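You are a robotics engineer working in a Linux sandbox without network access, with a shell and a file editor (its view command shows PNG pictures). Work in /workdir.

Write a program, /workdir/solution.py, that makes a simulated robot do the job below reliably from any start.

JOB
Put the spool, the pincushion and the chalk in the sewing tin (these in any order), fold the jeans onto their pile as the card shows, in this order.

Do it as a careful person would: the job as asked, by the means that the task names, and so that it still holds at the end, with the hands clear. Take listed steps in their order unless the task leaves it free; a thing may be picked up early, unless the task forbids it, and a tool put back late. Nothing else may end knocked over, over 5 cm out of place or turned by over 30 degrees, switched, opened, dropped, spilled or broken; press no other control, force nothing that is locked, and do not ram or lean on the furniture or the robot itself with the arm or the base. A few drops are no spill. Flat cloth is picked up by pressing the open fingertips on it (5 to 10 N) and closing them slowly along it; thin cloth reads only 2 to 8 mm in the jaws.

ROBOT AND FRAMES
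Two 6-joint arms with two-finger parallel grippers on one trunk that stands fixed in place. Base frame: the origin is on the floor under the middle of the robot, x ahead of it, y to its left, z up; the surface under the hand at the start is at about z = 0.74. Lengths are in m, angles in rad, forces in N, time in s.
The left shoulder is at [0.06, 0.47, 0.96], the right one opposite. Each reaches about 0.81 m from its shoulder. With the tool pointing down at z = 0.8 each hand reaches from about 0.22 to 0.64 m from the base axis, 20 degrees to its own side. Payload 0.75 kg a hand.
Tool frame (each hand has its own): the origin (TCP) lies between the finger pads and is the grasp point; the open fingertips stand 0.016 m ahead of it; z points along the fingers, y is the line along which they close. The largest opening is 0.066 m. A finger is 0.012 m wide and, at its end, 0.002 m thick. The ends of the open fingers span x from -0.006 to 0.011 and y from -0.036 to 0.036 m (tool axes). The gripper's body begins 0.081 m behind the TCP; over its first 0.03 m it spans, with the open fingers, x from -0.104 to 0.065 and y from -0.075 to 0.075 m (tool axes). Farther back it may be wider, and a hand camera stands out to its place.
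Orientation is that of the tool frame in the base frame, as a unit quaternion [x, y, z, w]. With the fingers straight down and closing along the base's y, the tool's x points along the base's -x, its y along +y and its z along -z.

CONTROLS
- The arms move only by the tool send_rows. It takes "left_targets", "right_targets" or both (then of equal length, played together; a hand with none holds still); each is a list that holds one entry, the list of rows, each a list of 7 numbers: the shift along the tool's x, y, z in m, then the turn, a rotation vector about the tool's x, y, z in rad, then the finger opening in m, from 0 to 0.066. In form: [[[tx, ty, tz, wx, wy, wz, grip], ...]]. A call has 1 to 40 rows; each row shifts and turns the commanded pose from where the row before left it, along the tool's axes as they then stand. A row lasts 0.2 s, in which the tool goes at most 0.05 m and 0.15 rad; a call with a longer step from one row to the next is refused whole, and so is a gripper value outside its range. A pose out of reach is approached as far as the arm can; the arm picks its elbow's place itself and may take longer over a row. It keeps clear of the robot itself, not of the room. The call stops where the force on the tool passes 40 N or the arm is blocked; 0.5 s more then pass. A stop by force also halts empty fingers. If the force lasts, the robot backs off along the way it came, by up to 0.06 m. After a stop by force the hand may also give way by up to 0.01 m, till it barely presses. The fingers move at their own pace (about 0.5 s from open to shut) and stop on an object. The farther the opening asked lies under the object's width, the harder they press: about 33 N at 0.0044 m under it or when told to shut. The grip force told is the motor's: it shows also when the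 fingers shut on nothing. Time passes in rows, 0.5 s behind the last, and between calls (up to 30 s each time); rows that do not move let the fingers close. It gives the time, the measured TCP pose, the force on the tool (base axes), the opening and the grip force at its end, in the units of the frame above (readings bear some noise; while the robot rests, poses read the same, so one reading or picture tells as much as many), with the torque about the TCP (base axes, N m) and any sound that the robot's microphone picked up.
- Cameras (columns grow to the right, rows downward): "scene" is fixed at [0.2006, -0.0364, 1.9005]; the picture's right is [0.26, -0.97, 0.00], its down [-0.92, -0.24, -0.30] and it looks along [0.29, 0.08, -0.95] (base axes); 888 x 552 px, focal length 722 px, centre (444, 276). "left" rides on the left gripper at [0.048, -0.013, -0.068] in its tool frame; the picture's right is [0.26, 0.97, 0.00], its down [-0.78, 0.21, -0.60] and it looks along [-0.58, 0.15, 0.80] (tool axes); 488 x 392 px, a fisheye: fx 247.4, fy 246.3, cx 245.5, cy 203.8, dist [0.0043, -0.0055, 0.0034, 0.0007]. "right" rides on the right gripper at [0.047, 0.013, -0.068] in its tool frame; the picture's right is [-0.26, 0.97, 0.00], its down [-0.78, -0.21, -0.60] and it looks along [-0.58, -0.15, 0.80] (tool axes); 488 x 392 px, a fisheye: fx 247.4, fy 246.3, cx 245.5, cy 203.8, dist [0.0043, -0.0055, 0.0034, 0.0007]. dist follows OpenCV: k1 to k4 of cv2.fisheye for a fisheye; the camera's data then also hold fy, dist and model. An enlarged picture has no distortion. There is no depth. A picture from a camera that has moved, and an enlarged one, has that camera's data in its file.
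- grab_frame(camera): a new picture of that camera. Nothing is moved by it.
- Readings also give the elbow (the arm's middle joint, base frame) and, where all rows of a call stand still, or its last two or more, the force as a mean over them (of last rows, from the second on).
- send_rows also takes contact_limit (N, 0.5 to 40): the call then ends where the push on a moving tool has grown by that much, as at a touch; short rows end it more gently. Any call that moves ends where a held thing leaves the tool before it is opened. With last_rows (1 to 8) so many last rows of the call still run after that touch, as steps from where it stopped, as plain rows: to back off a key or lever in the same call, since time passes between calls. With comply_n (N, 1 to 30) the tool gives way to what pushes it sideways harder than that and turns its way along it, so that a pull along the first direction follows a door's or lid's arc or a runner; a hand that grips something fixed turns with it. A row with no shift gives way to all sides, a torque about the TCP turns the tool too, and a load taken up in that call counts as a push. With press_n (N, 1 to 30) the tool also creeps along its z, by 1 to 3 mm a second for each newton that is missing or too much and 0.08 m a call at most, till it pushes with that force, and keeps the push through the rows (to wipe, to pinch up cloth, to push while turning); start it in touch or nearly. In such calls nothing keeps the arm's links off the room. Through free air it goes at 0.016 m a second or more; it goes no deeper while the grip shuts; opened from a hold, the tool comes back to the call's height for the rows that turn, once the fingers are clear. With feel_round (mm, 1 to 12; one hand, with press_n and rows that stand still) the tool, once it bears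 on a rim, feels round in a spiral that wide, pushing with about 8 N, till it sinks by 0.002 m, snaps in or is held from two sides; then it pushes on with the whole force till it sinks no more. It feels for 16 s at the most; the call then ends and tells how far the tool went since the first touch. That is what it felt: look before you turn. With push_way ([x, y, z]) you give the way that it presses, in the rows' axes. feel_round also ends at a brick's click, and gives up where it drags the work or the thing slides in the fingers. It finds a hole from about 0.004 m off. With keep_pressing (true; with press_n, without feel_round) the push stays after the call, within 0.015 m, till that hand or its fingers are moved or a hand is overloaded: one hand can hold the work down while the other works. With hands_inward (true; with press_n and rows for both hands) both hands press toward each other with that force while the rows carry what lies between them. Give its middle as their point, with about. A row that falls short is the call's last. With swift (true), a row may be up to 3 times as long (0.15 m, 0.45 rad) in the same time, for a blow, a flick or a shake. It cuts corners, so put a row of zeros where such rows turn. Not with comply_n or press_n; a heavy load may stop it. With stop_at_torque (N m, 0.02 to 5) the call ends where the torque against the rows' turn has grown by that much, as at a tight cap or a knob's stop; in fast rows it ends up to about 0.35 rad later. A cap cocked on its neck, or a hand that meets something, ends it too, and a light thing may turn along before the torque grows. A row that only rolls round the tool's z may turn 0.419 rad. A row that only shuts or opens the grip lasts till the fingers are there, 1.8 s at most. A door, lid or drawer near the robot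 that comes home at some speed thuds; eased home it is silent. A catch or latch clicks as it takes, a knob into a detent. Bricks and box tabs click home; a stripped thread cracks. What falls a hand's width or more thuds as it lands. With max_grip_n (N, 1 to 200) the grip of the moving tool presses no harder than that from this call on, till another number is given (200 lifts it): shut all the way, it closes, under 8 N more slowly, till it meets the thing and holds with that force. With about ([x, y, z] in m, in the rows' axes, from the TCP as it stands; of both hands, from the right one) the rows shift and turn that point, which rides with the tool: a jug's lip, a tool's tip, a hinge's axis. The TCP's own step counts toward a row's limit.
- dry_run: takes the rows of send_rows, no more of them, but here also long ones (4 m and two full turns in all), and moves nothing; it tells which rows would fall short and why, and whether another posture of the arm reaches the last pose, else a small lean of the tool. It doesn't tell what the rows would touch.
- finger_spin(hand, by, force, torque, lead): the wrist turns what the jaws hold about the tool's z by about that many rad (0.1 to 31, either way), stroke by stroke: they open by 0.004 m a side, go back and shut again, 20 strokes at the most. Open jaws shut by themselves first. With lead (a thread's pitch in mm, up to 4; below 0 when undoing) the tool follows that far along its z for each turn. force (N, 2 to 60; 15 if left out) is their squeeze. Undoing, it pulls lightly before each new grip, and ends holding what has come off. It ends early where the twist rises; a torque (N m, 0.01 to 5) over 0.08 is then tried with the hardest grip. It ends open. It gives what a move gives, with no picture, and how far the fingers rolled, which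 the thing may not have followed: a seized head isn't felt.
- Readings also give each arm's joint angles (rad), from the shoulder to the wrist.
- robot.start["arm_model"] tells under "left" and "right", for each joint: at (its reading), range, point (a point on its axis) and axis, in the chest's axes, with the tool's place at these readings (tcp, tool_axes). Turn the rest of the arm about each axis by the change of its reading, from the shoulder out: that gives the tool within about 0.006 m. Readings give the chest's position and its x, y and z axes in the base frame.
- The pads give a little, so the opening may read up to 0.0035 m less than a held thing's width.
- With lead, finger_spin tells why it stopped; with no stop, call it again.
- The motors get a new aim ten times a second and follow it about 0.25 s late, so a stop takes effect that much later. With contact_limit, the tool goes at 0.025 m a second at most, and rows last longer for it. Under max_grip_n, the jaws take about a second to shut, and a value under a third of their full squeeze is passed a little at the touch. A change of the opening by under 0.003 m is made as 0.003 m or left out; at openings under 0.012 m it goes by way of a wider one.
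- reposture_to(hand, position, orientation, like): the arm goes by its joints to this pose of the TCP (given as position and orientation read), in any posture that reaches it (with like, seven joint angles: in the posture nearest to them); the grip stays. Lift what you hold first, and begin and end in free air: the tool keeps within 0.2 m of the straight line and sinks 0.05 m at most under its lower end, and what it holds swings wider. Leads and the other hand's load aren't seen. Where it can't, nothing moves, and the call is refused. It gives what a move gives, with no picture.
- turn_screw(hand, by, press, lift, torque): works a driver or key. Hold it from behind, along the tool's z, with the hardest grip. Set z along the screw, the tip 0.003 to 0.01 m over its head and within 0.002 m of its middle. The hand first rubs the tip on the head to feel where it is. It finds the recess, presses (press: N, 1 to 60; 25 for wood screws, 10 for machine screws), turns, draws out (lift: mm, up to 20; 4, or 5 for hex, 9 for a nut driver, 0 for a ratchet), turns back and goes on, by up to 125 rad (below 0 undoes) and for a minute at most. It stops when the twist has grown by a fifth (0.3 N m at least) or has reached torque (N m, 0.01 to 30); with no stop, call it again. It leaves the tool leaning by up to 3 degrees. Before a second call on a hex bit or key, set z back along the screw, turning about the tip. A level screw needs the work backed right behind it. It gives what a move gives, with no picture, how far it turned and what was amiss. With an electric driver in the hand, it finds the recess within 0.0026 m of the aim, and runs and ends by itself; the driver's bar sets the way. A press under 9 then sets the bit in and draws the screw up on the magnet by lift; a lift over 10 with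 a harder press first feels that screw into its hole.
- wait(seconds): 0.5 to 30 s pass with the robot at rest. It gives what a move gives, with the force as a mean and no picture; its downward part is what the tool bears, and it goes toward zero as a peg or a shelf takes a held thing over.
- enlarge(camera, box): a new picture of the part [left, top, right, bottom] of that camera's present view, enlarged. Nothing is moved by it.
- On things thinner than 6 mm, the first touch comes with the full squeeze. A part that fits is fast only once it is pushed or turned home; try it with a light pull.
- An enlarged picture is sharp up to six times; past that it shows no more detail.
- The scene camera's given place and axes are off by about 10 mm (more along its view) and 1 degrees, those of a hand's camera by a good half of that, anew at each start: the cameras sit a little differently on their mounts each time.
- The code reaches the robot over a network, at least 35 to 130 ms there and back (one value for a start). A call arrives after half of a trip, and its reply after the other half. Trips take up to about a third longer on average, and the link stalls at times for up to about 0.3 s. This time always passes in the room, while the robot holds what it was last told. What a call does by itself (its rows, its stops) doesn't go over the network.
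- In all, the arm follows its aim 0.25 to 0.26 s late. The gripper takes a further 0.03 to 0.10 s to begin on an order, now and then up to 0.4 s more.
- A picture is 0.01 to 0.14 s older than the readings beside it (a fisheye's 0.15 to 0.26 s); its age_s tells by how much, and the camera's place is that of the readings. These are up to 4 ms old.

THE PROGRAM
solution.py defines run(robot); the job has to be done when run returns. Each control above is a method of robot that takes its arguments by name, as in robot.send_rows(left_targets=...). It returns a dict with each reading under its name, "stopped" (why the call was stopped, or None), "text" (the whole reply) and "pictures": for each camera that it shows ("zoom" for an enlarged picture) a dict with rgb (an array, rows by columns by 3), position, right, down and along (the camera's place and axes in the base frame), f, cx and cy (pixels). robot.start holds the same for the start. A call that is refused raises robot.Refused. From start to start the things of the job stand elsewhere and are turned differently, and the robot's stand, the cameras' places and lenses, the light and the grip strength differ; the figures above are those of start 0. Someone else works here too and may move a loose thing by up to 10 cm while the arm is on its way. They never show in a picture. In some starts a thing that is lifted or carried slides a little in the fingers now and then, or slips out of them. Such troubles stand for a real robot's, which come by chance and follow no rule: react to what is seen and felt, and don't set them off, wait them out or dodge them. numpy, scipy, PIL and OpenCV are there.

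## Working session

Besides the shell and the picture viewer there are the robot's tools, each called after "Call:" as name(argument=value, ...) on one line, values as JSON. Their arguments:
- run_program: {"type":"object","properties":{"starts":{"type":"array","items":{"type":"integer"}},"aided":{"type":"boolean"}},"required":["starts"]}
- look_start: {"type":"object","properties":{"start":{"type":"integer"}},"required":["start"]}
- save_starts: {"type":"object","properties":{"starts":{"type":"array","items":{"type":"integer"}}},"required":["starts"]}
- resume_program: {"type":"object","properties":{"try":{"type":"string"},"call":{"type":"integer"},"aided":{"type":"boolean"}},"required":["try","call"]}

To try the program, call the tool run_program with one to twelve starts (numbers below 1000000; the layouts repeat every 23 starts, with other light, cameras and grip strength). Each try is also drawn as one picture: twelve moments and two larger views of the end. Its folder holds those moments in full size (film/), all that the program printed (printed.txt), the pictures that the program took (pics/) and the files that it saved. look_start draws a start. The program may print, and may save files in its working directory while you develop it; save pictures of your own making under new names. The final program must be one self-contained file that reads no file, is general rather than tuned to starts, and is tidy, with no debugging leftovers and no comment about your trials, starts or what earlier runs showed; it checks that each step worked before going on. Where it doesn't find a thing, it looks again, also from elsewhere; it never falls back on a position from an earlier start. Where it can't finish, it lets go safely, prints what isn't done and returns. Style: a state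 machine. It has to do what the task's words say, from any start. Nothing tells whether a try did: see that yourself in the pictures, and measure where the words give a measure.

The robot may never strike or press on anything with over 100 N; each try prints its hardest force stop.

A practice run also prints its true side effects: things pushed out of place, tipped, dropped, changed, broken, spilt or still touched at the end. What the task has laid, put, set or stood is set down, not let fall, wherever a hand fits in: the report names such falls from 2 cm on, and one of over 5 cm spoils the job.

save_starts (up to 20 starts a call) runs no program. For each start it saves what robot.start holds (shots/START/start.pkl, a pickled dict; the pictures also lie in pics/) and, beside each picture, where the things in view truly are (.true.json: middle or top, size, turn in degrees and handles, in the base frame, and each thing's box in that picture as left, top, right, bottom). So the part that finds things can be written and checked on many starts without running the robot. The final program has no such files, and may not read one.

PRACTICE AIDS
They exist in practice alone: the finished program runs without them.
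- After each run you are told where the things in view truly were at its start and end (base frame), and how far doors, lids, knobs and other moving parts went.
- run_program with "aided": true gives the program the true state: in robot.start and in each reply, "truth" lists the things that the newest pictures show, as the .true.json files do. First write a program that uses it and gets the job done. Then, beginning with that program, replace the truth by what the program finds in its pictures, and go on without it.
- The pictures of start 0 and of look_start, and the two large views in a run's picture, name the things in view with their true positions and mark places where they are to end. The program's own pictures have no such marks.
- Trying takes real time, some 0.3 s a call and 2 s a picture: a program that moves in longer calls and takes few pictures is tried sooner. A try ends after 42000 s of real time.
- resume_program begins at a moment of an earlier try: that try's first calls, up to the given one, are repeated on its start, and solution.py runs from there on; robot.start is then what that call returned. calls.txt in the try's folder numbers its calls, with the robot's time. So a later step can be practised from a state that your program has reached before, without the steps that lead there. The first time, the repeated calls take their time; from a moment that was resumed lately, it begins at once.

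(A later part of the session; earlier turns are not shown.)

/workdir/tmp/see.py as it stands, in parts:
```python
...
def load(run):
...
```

```bash
cd /workdir && cat dev/p2_motion.py dev/p3_cloth.py
```

```text
# ---------------------------------------------------------------- moving and looking

CLEAR_OF_FINGERS = ([44, 20, 444, 340], [94, 20, 394, 260])     # parts of a hand's picture, less and less dark


class Body:
    """The robot, moved by the true poses of its fingertips: (tip, axes, opening) for each row."""

    def __init__(self, robot):
        self.robot, self.reply = robot, robot.start
        self.arms = {side: Arm(side, robot.start) for side in SIDES}
        self.scene_pose = None

    def pose(self, side):
        arm = self.arms[side]
        place, axes = arm.tool(arm.joints(self.reply))
        return place + axes @ TIP, axes

    def width(self, side):
        return self.reply[side + "_gripper_width"]

    def line(self, side, tip=None, axes=None, grip=None, step=0.04, rows=1, start=None):
        """A straight path of at least so many rows, leaned wherever the reach needs it."""
        arm = self.arms[side]
        tip_from, axes_from = self.pose(side) if start is None else start[:2]
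        tip = tip_from if tip is None else np.asarray(tip, float)
        if grip is None:
            grip = arm.grip if start is None else start[2]
        twist = turn_between(axes_from, axes_from if axes is None else arm.within_reach(tip, axes))
        rows = int(np.ceil(max(rows, np.linalg.norm(tip - tip_from) / step, np.linalg.norm(twist) / 0.135)))
        path = []
        for share in np.arange(1, rows + 1) / rows:
            point = tip_from + share * (tip - tip_from)
            path.append((point, arm.within_reach(point, axes_from @ turn(share * twist)), grip))
        return path

    def _aims(self, side, path, pressing):
        """What the motors are told along a path. A pressing arm keeps the lag that it has."""
        arm = self.arms[side]
        arm.feel_lag(self.reply)
        before = arm.joints(self.reply)
        aims = [(*arm.aim(before), arm.grip)]
        for tip, axes, grip in path:
            joints = arm.readings_for(tip, axes)
            if not pressing:
                arm.lag = np.clip(arm.lag - 5 * wrap(joints - before, 2 * np.pi), -arm.FRICTION, arm.FRICTION)
            aims.append((*arm.aim(joints), grip))
            before = joints
        return aims

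    def follow(self, paths, **options):
        """Play the hands' paths together; give the reason if the robot stopped short."""
        count = max(map(len, paths.values()))
        poses, rows = {}, {side: [] for side in paths}
        for side, path in paths.items():
            poses[side] = self._aims(side, path, "press_n" in options)
            poses[side] += poses[side][-1:] * (count - len(path))
        for k in range(count):
            steps = {side: (p[k + 1][0] - p[k][0], turn_between(p[k][1], p[k + 1][1])) for side, p in poses.items()}
            parts = int(np.max(np.linalg.norm(list(steps.values()), axis=-1) / LONGEST_ROW)) + 1
            for side, (shift, twist) in steps.items():
                for part in range(parts):
                    axes = poses[side][k][1] @ turn(twist * part / parts)
                    grip = np.clip(poses[side][k + 1][2], 0.0, OPEN)
                    rows[side].append([float(x) for x in (*axes.T @ shift / parts, *twist / parts, grip)])
        for first in range(0, max(map(len, rows.values())), 40):
            batch = {side + "_targets": [r[first:first + 40]] for side, r in rows.items()}
            self.reply = self.robot.send_rows(**batch, **options)
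            for side, r in rows.items():
                self.arms[side].grip = r[first:first + 40][-1][-1]
            if self.reply["stopped"]:
                return self.reply["stopped"]
        return None

    def route(self, side, stops, step=0.04):
        """Straight lines through the stops, each (tip, axes, opening) with None for what stays."""
        path = []
        for stop in stops:
            path += self.line(side, *stop, step=step, start=path[-1] if path else None)
        return path

    def move(self, goals, step=0.04, **options):
        """Straight moves to {side: (tip, axes, opening)}; None keeps a part as it is."""
        return self.follow({side: self.line(side, *goal, step=step) for side, goal in goals.items()}, **options)

    def settle(self, side, tip, axes=None, tolerance=0.0025):
        """Make up for what the soft joints have left of the way to this place."""
        for _ in range(2):
            if np.linalg.norm(self.pose(side)[0] - tip) > tolerance:
                self.follow({side: self.line(side, tip, axes, rows=2)})

    def grip(self, side, opening, **options):
        """Open or shut the fingers where they are."""
        self.reply = self.robot.send_rows(**{side + "_targets": [[[0.0] * 6 + [float(opening)]] * 2]}, **options)
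        self.arms[side].grip = opening

    def photograph(self, camera):
        """A picture. Where a hand's is washed out, enlargements mend it: they are exposed by themselves."""
        picture = self.robot.grab_frame(camera=camera)["pictures"][camera]
        for box in CLEAR_OF_FINGERS if camera in self.arms else ():
            if is_white(picture["rgb"][:CLEAR_OF_FINGERS[-1][-1]]).mean() > 0.06:
                picture = overlaid(picture, self.robot.enlarge(camera=camera, box=box)["pictures"]["zoom"])
        return picture

    def look(self, camera):
        view = View(self.photograph(camera))
        if camera in self.arms:
            arm = self.arms[camera]
            view.joints = arm.joints(self.reply)
            view.place, view.axes = arm.camera(view.joints)
            if arm.fingers is not None and self.width(camera) > OPEN - 0.003:
                view.clear = ~arm.fingers
            else:
                view.clear = ~thick_parts(view.light < 15, 3)
                place, axes = arm.tool(view.joints)
                for side in (-1, 1):
                    view.hide(place + (FINGER + (0, self.width(camera) / 2, 0)) * (1, side, 1) @ axes.T)
        elif self.scene_pose is not None:
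            view.place, view.axes = self.scene_pose
        return view

    def above(self, side, point, height=0.24, yaw=None):
        """The hand's pose for its camera to see the point from above, between the fingers."""
        arm = self.arms[side]
        yaw = arm.outward(point) if yaw is None else yaw
        camera = at_height(np.asarray(point)[:2] - 0.2 * height * direction(yaw), TABLE + height)
        leans = [(lean, yaw) for lean in range(-10, 12, 2)] + [(lean, arm.outward(point)) for lean in range(0, 60, 2)]
        for lean, toward in leans:
            axes = pointing_down(yaw, lean, toward)
            tip = camera + axes @ (TIP - arm.mount[0])
            if arm.reaches(tip, axes):
                break
        return tip, axes

    def look_from(self, goals):
        """Go to the poses, let the arms come to rest and take a picture with each hand."""
        paths = {side: self.line(side, tip, axes, OPEN, step=0.044) for side, (tip, axes) in goals.items()}
        self.follow({side: path + path[-1:] for side, path in paths.items()})
        return {side: self.look(side) for side in goals}


# Poses for calibrating, for the left hand (mirrored for the right): tip, yaw, lean, lean's heading.
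SURVEY = (
    ((0.36, 0.42, 0.99), -5, 0, 0),
    ((0.33, 0.30, 0.98), -45, 15, 150),
    ((0.50, 0.38, 0.91), -100, 5, 0),
    ((0.52, 0.22, 0.90), -135, 22, -20),
    ((0.42, 0.16, 0.88), -70, 25, 20),
    ((0.33, 0.16, 0.97), 0, 20, -110),
    ((0.31, 0.17, 0.86), 15, 8, -60),
    ((0.42, 0.15, 0.90), 75, 12, -60),
    ((0.36, 0.24, 0.97), 20, 10, 200),
)


def survey_pose(side, tip, yaw, lean, toward):
    sign = OUTWARD[side]
    return np.array(tip) * [1, sign, 1], pointing_down(sign * yaw, lean, sign * toward)


# ---------------------------------------------------------------- seeing cloth

def outer_edge(v):
    """How far the outer seam of the spread jeans lies from their centre line."""
    return np.interp(v, HALF[11:-1, 1], HALF[11:-1, 0])


def near_seam_shift(view, jeans, v):
    """By how much the near leg's outer seam, about v, lies across from where the frame has it."""
    points, normals, error = Edges(view, 600).on_level(view.place, view.axes, CLOTH_MIDDLE)
    local = jeans.into(points)
    shift = local[:, 0] + outer_edge(local[:, 1])
    good = ((normals @ jeans.axes)[:, 0] < -0.7) & (np.abs(shift) < 0.05) & (error < 0.006)
    good &= (np.abs(local[:, 1] - v) < 0.14) & (local[:, 1] > 0.02) & (local[:, 1] < LENGTH - 0.04)
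    return float(np.median(shift[good])) if good.sum() > 10 else 0.0


def denim_share(views, places):
    """At what share of these places on the table the views show denim, as far as they show them."""
    votes = []
    for view in views:
        pixels = view.project(at_height(places, CLOTH_MIDDLE))
        seen = view.sample(view.clear & (view.light > 25), pixels) > 0.99
        votes += list(view.sample(view.blueness, pixels)[seen] > 0.01)
    return float(np.mean(votes)) if votes else 0.0


class Footprint:
    """Where denim lies about the origin of a frame, on a grid, as far as all the views agree.

    Of several pieces it is the one that covers most of the grid's part `core` (in the frame's axes).
    """

    CELL = 0.002

    def __init__(self, views, frame, half, levels, core):
        self.frame = frame
        self.along, self.across = (np.arange(-h, h, self.CELL) + self.CELL / 2 for h in half)
        self.local = np.stack(np.meshgrid(self.along, self.across, indexing="ij"), -1)
        points = frame.out(self.local)
        filled = np.zeros(points.shape[:2], bool)
        for z in levels:
            denim, bare = np.zeros((2, *filled.shape), bool)
            for view in views:
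                pixels = view.project(at_height(points, z))
                seen = view.sample(view.clear & (view.light > 25), pixels) > 0.99
                blueness = view.sample(view.blueness, pixels)
                denim |= seen & (blueness > 0.01)
                bare |= seen & (blueness < -0.01)
            filled |= denim & ~bare
        labels = ndimage.label(ndimage.binary_opening(ndimage.binary_closing(filled, iterations=2), iterations=2))[0]
        chosen = np.argmax(np.bincount(labels[core(self.local)], minlength=2)[1:]) + 1
        self.mask = ndimage.binary_fill_holes(labels == chosen)

    def end(self):
        """The end of the cloth that faces along the frame: its middle, its heading and its width."""
        columns = self.mask.sum(0) > 8
        if columns.sum() < 20:
            return None
        reach = np.where(self.mask, self.along[:, None], -1.0).max(0)[columns] + self.CELL / 2
        across = self.across[columns]
        front = reach > np.percentile(reach, 80) - 0.022
        for _ in range(3):
            slope, offset = np.polyfit(across[front], reach[front], 1)
            front = np.abs(reach - slope * across - offset) < 0.012
        low, high = across[front].min(), across[front].max()
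        inner = front & (np.abs(across - (low + high) / 2) < 0.36 * (high - low))
        slope, offset = np.polyfit(across[inner], reach[inner], 1)
        middle = self.frame.out([offset + slope * (low + high) / 2, (low + high) / 2])
        return middle, self.frame.yaw - np.degrees(np.arctan(slope)), high - low + self.CELL

    def box(self, turns=np.arange(-15, 15.1, 0.5)):
        """The tightest rectangle about the cloth, turned from the frame by one of `turns`: frame and size."""
        rim = self.local[self.mask & ~ndimage.binary_erosion(self.mask)]
        if len(rim) < 50:
            return None
        spans = [np.percentile(Frame((0, 0), t).into(rim), [1, 99], axis=0) for t in turns]
        best = int(np.argmin([np.prod(high - low) for low, high in spans]))
        low, high = spans[best]
        middle = self.frame.out(Frame((0, 0), turns[best]).out((low + high) / 2))
        return Frame(middle, self.frame.yaw + turns[best]), high - low + self.CELL


# ---------------------------------------------------------------- handling cloth

EDGE_TOLERANCE = 0.019                       # as the card gives it
# The hand's way while it drapes the hanging bundle: how far short of its end, to the side, and over the pile.
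DRAPE = ((0.188, 0.014, 0.193), (0.158, 0.012, 0.183), (0.108, 0.006, 0.158), (0.058, 0.0, 0.113),
         (0.023, -0.004, 0.068), (0.0, -0.006, 0.026))


class Pinch:
    """A hold on all layers at an edge: one finger presses on the cloth, the other scoops from the table.

    The jaws close along the heading `inward`, with the inner finger `depth` from the edge, raised by `tilt`.
    """

    STAND_OFF = 0.010

    def __init__(self, arm, edge, inward, depth, tilt, thickness, most_sink=0.02):
        self.side, self.tilt, self.thickness, self.most_sink = arm.side, np.radians(tilt), thickness, most_sink
        self.opening = min(OPEN, (depth + self.STAND_OFF) / np.cos(self.tilt))
        span = self.opening * np.cos(self.tilt)
        self.held = edge + direction(inward) * (span - self.STAND_OFF)
        stances = sorted((lean + 0.7 * abs(twist), lean, twist)
                         for lean in range(0, 36, 2) for twist in range(-32, 33, 8))
        for _, lean, self.twist in stances:
            yaw = inward + self.twist + 90 * OUTWARD[arm.side]
            toward = yaw if abs(wrap(yaw - arm.outward(edge))) < 90 else yaw + 180
            self.axes = leaning(tilt, inward + self.twist) @ pointing_down(yaw, lean, toward)
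            self.way = direction(inward + self.twist)
            self.middle = self.held - self.way * span / 2
            if arm.reaches(at_height(self.middle + 0.008 * direction(arm.outward(edge)), TABLE - 0.004), self.axes):
                break
        else:
            raise Failed(f"an edge of the jeans is out of the {arm.side} arm's reach")
        self.lead = 0.002 + 0.009 * abs(self.way @ direction(arm.outward(edge)))

    def approach(self, body):
        rise = self.opening / 2 * np.sin(self.tilt)
        low = at_height(self.middle, TABLE + max(rise, self.thickness - rise) + 0.002)
        path = body.line(self.side, low + 0.05 * UP, self.axes, self.opening)
        return path + body.line(self.side, low, step=0.02, start=path[-1])

    def close(self, body):
        """Shut the fingers so that the inner one stays where it is and the outer one stays on the table."""
        tip, axes = body.pose(self.side)
        self.held = tip[:2] + self.way * self.opening / 2 * np.cos(self.tilt)
        travel = max(0.0, self.opening - self.thickness / 2) / 2
        first = tip + at_height(self.way * self.lead, 0.0), axes, self.opening
        last = first[0] + at_height(self.way * (travel * np.cos(self.tilt) + 0.003), -travel * np.sin(self.tilt))
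        path = [first] + body.line(self.side, last, rows=6, start=first)
        path = [(at_height(point, max(point[2], tip[2] - self.most_sink)), axes, opening)
                for (point, axes, _), opening in zip(path, np.linspace(self.opening, 0.0, len(path)))]
        return path + path[-1:] * 2


def has_cloth(body, holds):
    return all(body.width(hold.side) > 0.001 for hold in holds)


def pinch(body, holds, press):
    """Take the holds together, going on from where they are after a stop; tell whether each has cloth."""
    body.follow({hold.side: hold.approach(body) for hold in holds})
    show(body, 'near', [h.side for h in holds])  #D
    for _ in range(3):
        resting = {hold.side: body.line(hold.side, grip=hold.opening, rows=4) for hold in holds}
        body.follow(resting, press_n=press, max_grip_n=200)
        show(body, 'press', [h.side for h in holds])  #D
        stopped = body.follow({hold.side: hold.close(body) for hold in holds}, press_n=press)
        show(body, 'pinch', [h.side for h in holds]); say('   held', [(h.held, h.twist) for h in holds])  #D
        if not stopped:
            break
        for hold in holds:
            hold.opening = body.width(hold.side) if body.width(hold.side) > hold.thickness else 0.0
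    return has_cloth(body, holds)


def let_go(body, ways, sweep=0.055, rise=0.0):
    """Open the fingers, stroke the edge that they held flat along {side: way}, and go up.

    A stiff edge springs flat by itself and a level stroke would drag it: there the stroke rises.
    """
    paths = {}
    for side, way in ways.items():
        tip, axes = body.pose(side)
        paths[side] = [(tip - at_height(way * 0.004, 0.0), axes, 0.032 if body.width(side) < 0.009 else 0.046)]
    body.follow(paths)
    show(body, 'open', ways)  #D
    for side, way in ways.items():
        end = body.pose(side)[0] + at_height(way * sweep, rise)
        end[0] = max(end[0], NEAREST)
        paths[side] = body.route(side, [(end,), (end + 0.07 * UP,)], step=0.025)
    body.follow(paths)


def put_back(body, holds):
    """Lay what the fingers hold where they took it, and let go."""
    places = {hold.side: (at_height(hold.held, TABLE + 0.008 + hold.thickness), hold.axes) for hold in holds}
    body.move(places, step=0.025)
    let_go(body, {hold.side: -hold.way for hold in holds}, 0.035)


def arc(body, side, end, profile, axes, rows=None):
    """A path to above `end` through (share of the way, z) pairs, turning evenly into `axes`."""
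    arm, (tip, axes_from) = body.arms[side], body.pose(side)
    shares, heights = np.array([(0.0, tip[2]), *profile]).T
    corners = np.c_[tip[:2] + shares[:, None] * (np.asarray(end)[:2] - tip[:2]), heights]
    lengths = np.r_[0, np.cumsum(np.linalg.norm(np.diff(corners, axis=0), axis=1))]
    twist = turn_between(axes_from, axes)
    rows = rows or int(np.ceil(max(lengths[-1] / 0.034, np.linalg.norm(twist) / 0.13)))
    path = []
    for share in np.arange(1, rows + 1) / rows:
        point = np.array([np.interp(share * lengths[-1], lengths, corners[:, k]) for k in range(3)])
        path.append((point, arm.within_reach(point, axes_from @ turn(share * twist)), arm.grip))
    return path
```

```bash
cd /workdir && head -50 runs/028_start203/log.txt | cut -c1-220; echo ....; sed -n 1,60p runs/028_start203/calls.txt | cut -c1-160 | tail -40
```

```text
== calibrate None t=0
calibrated 0.7353951890034365 [ 0.4563 -0.2701] 2.3504572156650974
start     JEANS [[-188, 2, 9], [187, 2, 9], [126, 646, 8], [-125, 645, 11], [-1, 647, 2], [-1, 321, 4]] top 0.759 open 1.0
   pile [ 0.4036 -0.4499] -6.6 [0.2338 0.1729] ('true', array([ 0.0035, -0.0007]), 0.6)
   saw tin [0.43  0.468] yaw -0 g 0.740 fit 0.98 shape 0 err [ 0. -2.] dyaw -0 true z 0.757 tilt 0
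   saw spool [0.593 0.403] yaw 0 g 0.740 fit 0.86 shape 0 err [ 3. -2.] dyaw 88 true z 0.76 tilt 0
   saw chalk [0.557 0.578] yaw 80 g 0.740 fit 0.73 shape 0 err [8. 3.] dyaw -16 true z 0.75 tilt 0
   saw pincushion [ 0.626 -0.385] yaw 0 g 0.740 fit 0.84 shape 0 err [ 1. -3.] dyaw 45 true z 0.757 tilt 0
== check_tin None t=29
   saw tin [0.43  0.467] yaw -0 g 0.740 fit 0.97 shape 0 err [ 0. -3.] dyaw -0 true z 0.757 tilt 0
   saw spool [0.594 0.402] yaw 0 g 0.740 fit 0.87 shape 0 err [ 4. -3.] dyaw 88 true z 0.76 tilt 0
   saw chalk [0.552 0.575] yaw 88 g 0.740 fit 0.81 shape 0 err [ 3. -0.] dyaw -8 true z 0.75 tilt 0
   no pincushion
== choose_thing None t=31
== approach_thing chalk t=31
hover     t=35.1/50 l [0.5493 0.5425 0.8162] z=[-0.01 -0.   -1.  ] F=[-10.0, -1.4, 1.1] w=0.066 g=0.1
   saw chalk [0.551 0.574] yaw 97 g 0.740 fit 0.92 shape 0 err [ 2. -1.] dyaw 1 true z 0.75 tilt 0
== take_thing chalk t=35
down      t=38.8/53 l [0.5491 0.5743 0.744 ] z=[-0.01 -0.   -1.  ] F=[2.8, -0.1, 1.5] w=0.066 g=0.1
   aim [0.551 0.574 0.744] yaw 97 lean 0 width 0.032 blocked False
settled   t=38.8/53 l [0.5491 0.5743 0.744 ] z=[-0.01 -0.   -1.  ] F=[2.8, -0.1, 1.5] w=0.066 g=0.1
== approach_thing chalk t=46
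hover     t=47.5/62 l [0.5518 0.5412 0.815 ] z=[-0.01  0.   -1.  ] F=[2.8, 0.4, -4.5] w=0.066 g=0.0
   saw chalk [0.55  0.575] yaw 98 g 0.740 fit 0.92 shape 0 err [1. 0.] dyaw 2 true z 0.75 tilt 0
== take_thing chalk t=48
down      t=52.0/66 l [0.5469 0.5733 0.7402] z=[-0.01 -0.   -1.  ] F=[2.3, -0.4, 2.9] w=0.066 g=0.1
   aim [0.5499 0.575  0.744 ] yaw 98 lean 0 width 0.032 blocked False
settled   t=54.0/68 l [0.5501 0.5742 0.7429] z=[-0. -0. -1.] F=[10.3, 2.3, -4.1] w=0.066 g=0.0
== approach_thing chalk t=62
hover     t=62.7/76 l [0.5524 0.5426 0.8263] z=[-0.01 -0.   -1.  ] F=[7.8, 0.8, -2.9] w=0.066 g=0.0
   saw chalk [0.551 0.574] yaw 97 g 0.740 fit 0.93 shape 0 err [ 2. -1.] dyaw 1 true z 0.75 tilt 0
== take_thing chalk t=63
down      t=67.3/80 l [0.5498 0.5738 0.7452] z=[-0.  0. -1.] F=[2.5, 1.3, 3.0] w=0.066 g=0.1
   aim [0.5508 0.5742 0.744 ] yaw 97 lean 0 width 0.032 blocked False
settled   t=67.3/80 l [0.5498 0.5738 0.7452] z=[-0.  0. -1.] F=[2.5, 1.3, 3.0] w=0.066 g=0.1
== approach_thing chalk t=75
hover     t=75.9/89 l [0.5558 0.5401 0.8271] z=[-0.01  0.   -1.  ] F=[-0.7, -1.0, -4.9] w=0.066 g=0.0
   saw chalk [0.551 0.574] yaw 97 g 0.740 fit 0.92 shape 0 err [ 2. -1.] dyaw 1 true z 0.75 tilt 0
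== take_thing chalk t=76
down      t=79.5/92 l [0.5505 0.5767 0.744 ] z=[ 0.01 -0.   -1.  ] F=[2.2, 0.3, 2.2] w=0.066 g=0.0
   aim [0.5506 0.5743 0.744 ] yaw 97 lean 0 width 0.032 blocked False
settled   t=79.5/92 l [0.5505 0.5767 0.744 ] z=[ 0.01 -0.   -1.  ] F=[2.2, 0.3, 2.2] w=0.066 g=0.0
== approach_thing chalk t=87
hover     t=88.2/100 l [0.5515 0.5437 0.8335] z=[-0.01 -0.   -1.  ] F=[-1.1, 0.5, -5.6] w=0.066 g=0.1
   saw chalk [0.551 0.574] yaw 99 g 0.740 fit 0.91 shape 0 err [ 2. -1.] dyaw 3 true z 0.75 tilt 0
== take_thing chalk t=88
down      t=92.8/104 l [0.5482 0.5731 0.7392] z=[-0.01 -0.   -1.  ] F=[1.4, -0.1, 2.5] w=0.066 g=0.0
   aim [0.5505 0.5743 0.744 ] yaw 99 lean 0 width 0.032 blocked False
settled   t=94.8/106 l [0.549  0.5733 0.7406] z=[-0.01 -0.   -1.  ] F=[-1.3, -0.9, -3.5] w=0.066 g=0.1
== approach_thing chalk t=102
....
21 17.6 s grab_frame
22 17.8 s grab_frame
23 20.2 s send_rows
24 20.3 s grab_frame
25 20.4 s grab_frame
26 23.1 s send_rows
27 23.1 s grab_frame
28 23.3 s grab_frame
29 28.7 s send_rows
30 30.1 s send_rows
31 30.2 s grab_frame
32 31.4 s send_rows
33 31.6 s grab_frame
34 35.1 s send_rows
35 35.2 s grab_frame
36 36.5 s send_rows
37 37.6 s send_rows
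38 38.8 s send_rows
39 38.9 s grab_frame
40 43.9 s send_rows
41 45.3 s send_rows
42 46.5 s send_rows
43 47.5 s send_rows
44 47.6 s grab_frame
45 48.9 s send_rows
46 49.9 s send_rows
47 50.9 s send_rows
48 52.0 s send_rows
49 53.1 s send_rows
50 54.0 s send_rows
51 54.1 s grab_frame
52 59.0 s send_rows
53 60.3 s send_rows
54 61.5 s send_rows
55 62.7 s send_rows
56 62.8 s grab_frame
57 64.1 s send_rows
58 65.1 s send_rows
59 66.1 s send_rows
60 67.3 s send_rows
```

```bash
cd /workdir && cat tmp/resume.py; cat dev/dbg.py | head -90; python3 tmp/see.py 4 400 "028/203:hover,down,hover#2,down#2"; ls runs/028_start203 runs/028_start203/film
```

```text
"""resume.py run_dir experiment.py [NAME=value..]: solution.py that restores the calibration of that run and runs the experiment's go(job)"""
import sys,pickle,glob,subprocess,numpy as np
subprocess.run(['python3','build.py','dev',*sys.argv[3:]],check=True)
_,extra=pickle.load(open(f'runs/{sys.argv[1]}/pics.pkl','rb'))
L=lambda x:np.asarray(x).tolist()
cal={h:(L(e),L(m[0]),L(m[1])) for h,(e,m) in extra['cal'].items()}
src=open('solution.py').read()+f'''
CAL={cal}; JF={(L(extra['J'][0]),extra['J'][1])}; PF={(L(extra['P'][0]),extra['P'][1])}
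def run(robot):
    robot = Tap(robot); robot.start = dict(robot.start)
    robot.start['pictures'] = {{c: robot.grab_frame(camera=c)['pictures'][c] for c in ('left', 'right', 'scene')}}
    job = Job(robot); job.jeans, job.pile = Frame(*JF), Frame(*PF)
    for h, (e, a, b) in CAL.items():
        job.arms[h].errors, job.arms[h].mount = np.array(e), (np.array(a), np.array(b))
        if job.body.width(h) < 0.02: job.arms[h].grip = 0.0
    try: go(job)
    except Exception: say('FAILED', traceback.format_exc())
    finally: dev_end(job)
'''+open(sys.argv[2]).read()
open('solution.py','w').write(src)


import pickle, time, traceback
np.set_printoptions(precision=4, suppress=True, linewidth=170)
LOG = open('log.txt', 'w'); PICS = []
def say(*a): print(*a, file=LOG, flush=True)
class Tap:
    def __init__(s, robot): s.robot = robot; s.start = robot.start; s.Refused = robot.Refused; s.truth = robot.start.get('truth', []); s.t0 = time.time(); s.known = {t['name']: t for t in s.truth if 'centre' in t}; s.pile = None
    def __getattr__(s, name):
        def call(**kw):
            r = getattr(s.robot, name)(**kw)
            if 'truth' in r:
                s.truth = r['truth']; s.known.update({t['name']: t for t in s.truth if 'centre' in t})
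                for t in s.truth:
                    if t['name'] == 'folded jeans' and t['centre'][2] > 0.77: s.pile = t
            if name == 'send_rows':
                extra = [l[:220] for l in r['text'].split('\n') if l and not l.startswith(('stops so far', 'clock', 'left_', 'right_', 'chest', 'truth', 'left joints', 'right joints'))]
                if r['stopped'] or extra: say('      !', str(r['stopped'])[:150], extra)
            return r
        return call
def show(b, tag, sides=SIDES, J=None):
    for h in sides:
        p, R = b.pose(h); q = p if J is None else np.r_[J.into(p), p[2]]
        say(f"{tag:9s} t={b.reply['clock']:.1f}/{time.time()-b.robot.t0:.0f} {h[0]} {q} z={np.round(R[:,2],2)} F={b.reply[h+'_ft_force']} w={b.width(h)} g={b.reply[h+'_grip_force']}")
def truth(b, tag, J=None):
    for t in b.robot.truth:
        if t['name'] == 'blue jeans':
            c = np.array(t['own_corners'] + [t['neck'], t['centre']])
            if J is not None: c[:, :2] = J.into(c)
            c[:, 2] -= TABLE
            say(f'{tag:9s} JEANS', np.round(c * 1000).astype(int).tolist(), 'top', t['top_z'], 'open', t['lies_open'])
def keep(tag, v):
    PICS.append((tag, dict(rgb=v.rgb, place=v.place, axes=v.axes, focal=v.focal, centre=v.centre, fisheye=v.fisheye, clear=np.packbits(v.clear), joints=v.joints)))
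    return v
def zoom(b, tag, point, size=0.25):
    v = View(b.robot.start['pictures']['scene']) if not hasattr(b, 'sv') else b.sv
    if b.scene_pose is not None: v.place, v.axes = b.scene_pose
    c = v.project(np.array(point, float)); r = size / np.linalg.norm(v.place - point) * v.focal[0]
    box = [int(np.clip(c[0] - r, 0, 850)), int(np.clip(c[1] - r * .62, 0, 520)), int(np.clip(c[0] + r, 30, 888)), int(np.clip(c[1] + r * .62, 30, 552))]
    z = View(b.robot.enlarge(camera='scene', box=box)['pictures']['zoom']); z.place, z.axes = v.place, v.axes
    return keep(tag, z)
def dump(**extra): pickle.dump((PICS, extra), open('pics.pkl', 'wb'))
def variant(robot): return KEYS.get(tuple(np.round(robot.start['pictures']['scene']['position'], 2)), 0)
def dev_calibrated(job, views, share):
    for h in SIDES:
        for i, v in enumerate(views[h]): keep(f'cal{i}{h[0]}', v)
    say('calibrated', share, job.jeans.origin, job.jeans.yaw); truth(job.body, 'start', job.jeans)
def seen_truth(b, s):
    t = b.robot.known.get('sewing tin' if s.name == 'tin' else s.name)
    e = '' if t is None else f"err {np.round((s.place - t['centre'][:2]) * 1000)} dyaw {wrap(s.frame.yaw - t['yaw'] + 90 * (s.name == 'tin'), 180):.0f} true z {t['centre'][2]} tilt {t['tilt']}"
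    say(f'   saw {s.name} {np.round(s.place, 3)} yaw {s.frame.yaw:.0f} g {s.ground:.3f} fit {s.fit:.2f} shape {SHAPES[s.name].index(s.shape)}', e)
def pile_truth(job, size):
    t = job.body.robot.pile
    say('   pile', job.pile.origin, round(job.pile.yaw, 1), size, '' if t is None else ('true', np.round(job.pile.into(np.array(t['centre'])), 4), round(t['yaw'] + 90 - job.pile.yaw, 1)))
def dev_end(job):
    f = lambda F: None if F is None else (F.origin, F.yaw)
    say('END', job.left_to_do, dict(job.tries)); dump(J=f(job.jeans), P=f(job.pile), cal={h: (a.errors, a.mount) for h, a in job.arms.items()})
def hip_variant(job, hip):
    depth, tilt = HIP[int(abs(job.body.robot.start['pictures']['scene']['position'][0]) * 1e4 + .5) % len(HIP)]
    for t in range(tilt, 0, -3):
        try: h = Pinch(job.arms['left'], hip, job.jeans.yaw + 195, depth, t, 0.008)
        except Failed: continue
        if abs(h.twist) <= 16: break
    say('HIPVAR', depth, t, h.twist); return h
HIP = None
PAT = False; FORCE_SKEW = 0
def dev_side(job, tag):
    b, P = job.body, job.pile
    b.move({'right': (at_height(P.out((0.0, 0.2)), 0.95), pointing_down(P.yaw - 90, 30, P.yaw - 90), OPEN)})
    keep(tag, b.look_from({'right': (at_height(P.out((0.0, 0.17)), 0.775), pointing_down(P.yaw - 90, 30, P.yaw - 90))})['right'])
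    z = b.robot.enlarge(camera='right', box=[70, 170, 400, 392])['pictures']['zoom']; keep(tag + 'z', View(z))
    b.move({'right': (at_height(P.out((0.0, 0.2)), 0.95),)})
    b.move({'right': ([0.3, -0.7, 1.0], pointing_down(-40))}); zoom(b, tag + 's', at_height(P.origin, 0.8), 0.2); truth(b, tag, P)
def dev_final(job):
    b, P = job.body, job.pile
    b.move({'right': ([0.3, -0.7, 1.0], pointing_down(-40))}); zoom(b, 'finals', at_height(P.origin, 0.8), 0.22); truth(b, 'final', P)
    if not PAT: return
    for spot_ in ((0.1, -0.015), (0.1, 0.03), (0.1, 0.07), (-0.1, 0.06), (-0.1, 0.0), (-0.1, -0.06), (0.0, 0.0)):
        p = P.out(spot_)
        b.move({'right': (at_height(p, PILE_TOP + 0.09), pointing_down(P.yaw), 0.03)})
        b.move({'right': (at_height(p, PILE_TOP + 0.055), pointing_down(P.yaw), 0.03)})
        b.follow({'right': b.line('right', rows=8)}, press_n=2); z1 = b.pose('right')[0][2]
        b.follow({'right': b.line('right', rows=10)}, press_n=12); z2 = b.pose('right')[0][2]
        say('   pat', spot_, round((z1 - PILE_TOP) * 1000), round((z2 - PILE_TOP) * 1000), b.reply['right_ft_force'])
        b.move({'right': (at_height(p, PILE_TOP + 0.12),)}); b.look('right'); truth(b, 'pat', P)
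    dev_side(job, 'patted')
runs/028_start203:
calls.txt
film
film.png
log.txt
pics
pics.pkl
printed.txt
solution.py

runs/028_start203/film:
00_0s.png
01_16s.png
02_35s.png
03_59s.png
04_77s.png
05_95s.png
06_115s.png
07_136s.png
08_161s.png
09_189s.png
10_224s.png
11_257s.png
```

View /workdir/tmp/t.png

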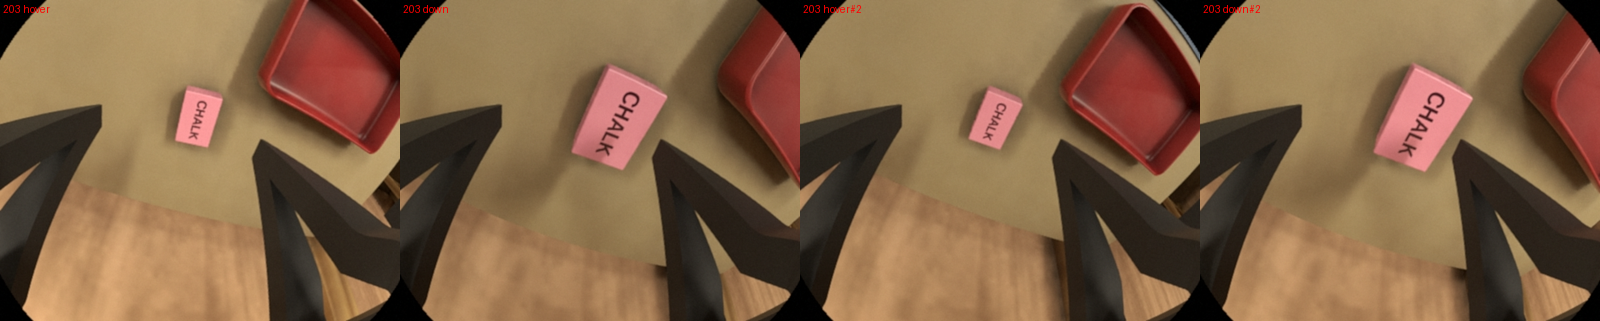

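```bash
cd /workdir && python3 - <<'E'
import pickle,numpy as np,glob
np.set_printoptions(precision=3,suppress=True,linewidth=170)
for d in sorted(glob.glob('runs/028_start*')):
    _,e=pickle.load(open(d+'/pics.pkl','rb'))
    for h in ('left',):
        er,m=e['cal'][h]; print(d[-3:],h,np.array(er),m[0])
E
python3 tmp/see.py 4 400 "028/209:down,down#1,down#2" "028/203:down" "028/201:down,down#1,down#2" "028/119:down"
```

```text
112 left [ 0.01   0.003 -0.003  0.009  0.035  0.002 -0.     0.002  0.     0.004  0.    -0.002 -0.     0.001 -0.005  0.004 -0.001  0.004 -0.002 -0.   ] [ 0.047 -0.013 -0.067]
113 left [ 0.003  0.001  0.007 -0.024 -0.06  -0.024 -0.    -0.    -0.001 -0.002  0.    -0.     0.001 -0.002 -0.001  0.004 -0.001 -0.008  0.003 -0.002] [ 0.048 -0.013 -0.067]
114 left [-0.01   0.001 -0.005  0.026 -0.01   0.012  0.    -0.002 -0.001  0.     0.001 -0.002 -0.     0.001 -0.006  0.005 -0.005 -0.003 -0.004  0.003] [ 0.049 -0.013 -0.067]
115 left [-0.009  0.003 -0.005 -0.003 -0.033 -0.028 -0.    -0.001 -0.001  0.003 -0.001  0.     0.001  0.     0.003  0.    -0.008 -0.001 -0.007  0.001] [ 0.047 -0.012 -0.068]
116 left [ 0.002 -0.004  0.008  0.016  0.017  0.033 -0.    -0.    -0.002  0.005 -0.005 -0.002  0.     0.001 -0.005  0.011  0.005 -0.001  0.006 -0.002] [ 0.048 -0.013 -0.068]
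117 left [-0.006  0.009 -0.007 -0.     0.001  0.069  0.    -0.001 -0.     0.003 -0.     0.     0.001 -0.003  0.006  0.002 -0.005  0.008  0.009  0.005] [ 0.048 -0.013 -0.068]
118 left [ 0.022  0.001  0.006 -0.033  0.035 -0.019  0.001 -0.     0.001  0.001 -0.002 -0.001 -0.     0.001  0.004 -0.004 -0.011  0.008 -0.005 -0.002] [ 0.047 -0.013 -0.067]
119 left [-0.012  0.003 -0.002  0.023 -0.039  0.05  -0.    -0.001  0.     0.004 -0.001  0.    -0.    -0.001  0.002 -0.002 -0.006 -0.    -0.001  0.006] [ 0.047 -0.012 -0.067]
120 left [-0.003  0.005  0.001  0.044  0.02  -0.01   0.    -0.001 -0.001  0.005 -0.005 -0.001  0.     0.     0.003  0.002  0.001 -0.013  0.004 -0.004] [ 0.048 -0.013 -0.067]
201 left [-0.025  0.013 -0.015  0.068  0.022 -0.007 -0.001  0.     0.002  0.003  0.002 -0.001  0.     0.001  0.    -0.002 -0.002  0.009 -0.002 -0.002] [ 0.047 -0.012 -0.067]
203 left [ 0.015  0.009 -0.004 -0.054 -0.007  0.167  0.    -0.    -0.004  0.002 -0.004 -0.001  0.02   0.032 -0.008 -0.014 -0.027 -0.003  0.001 -0.146] [ 0.048 -0.013 -0.068]
209 left [-0.     0.01  -0.006 -0.006  0.001  0.081  0.    -0.002  0.001  0.002 -0.004 -0.001 -0.     0.    -0.    -0.003 -0.009 -0.003 -0.008  0.005] [ 0.047 -0.013 -0.067]
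```

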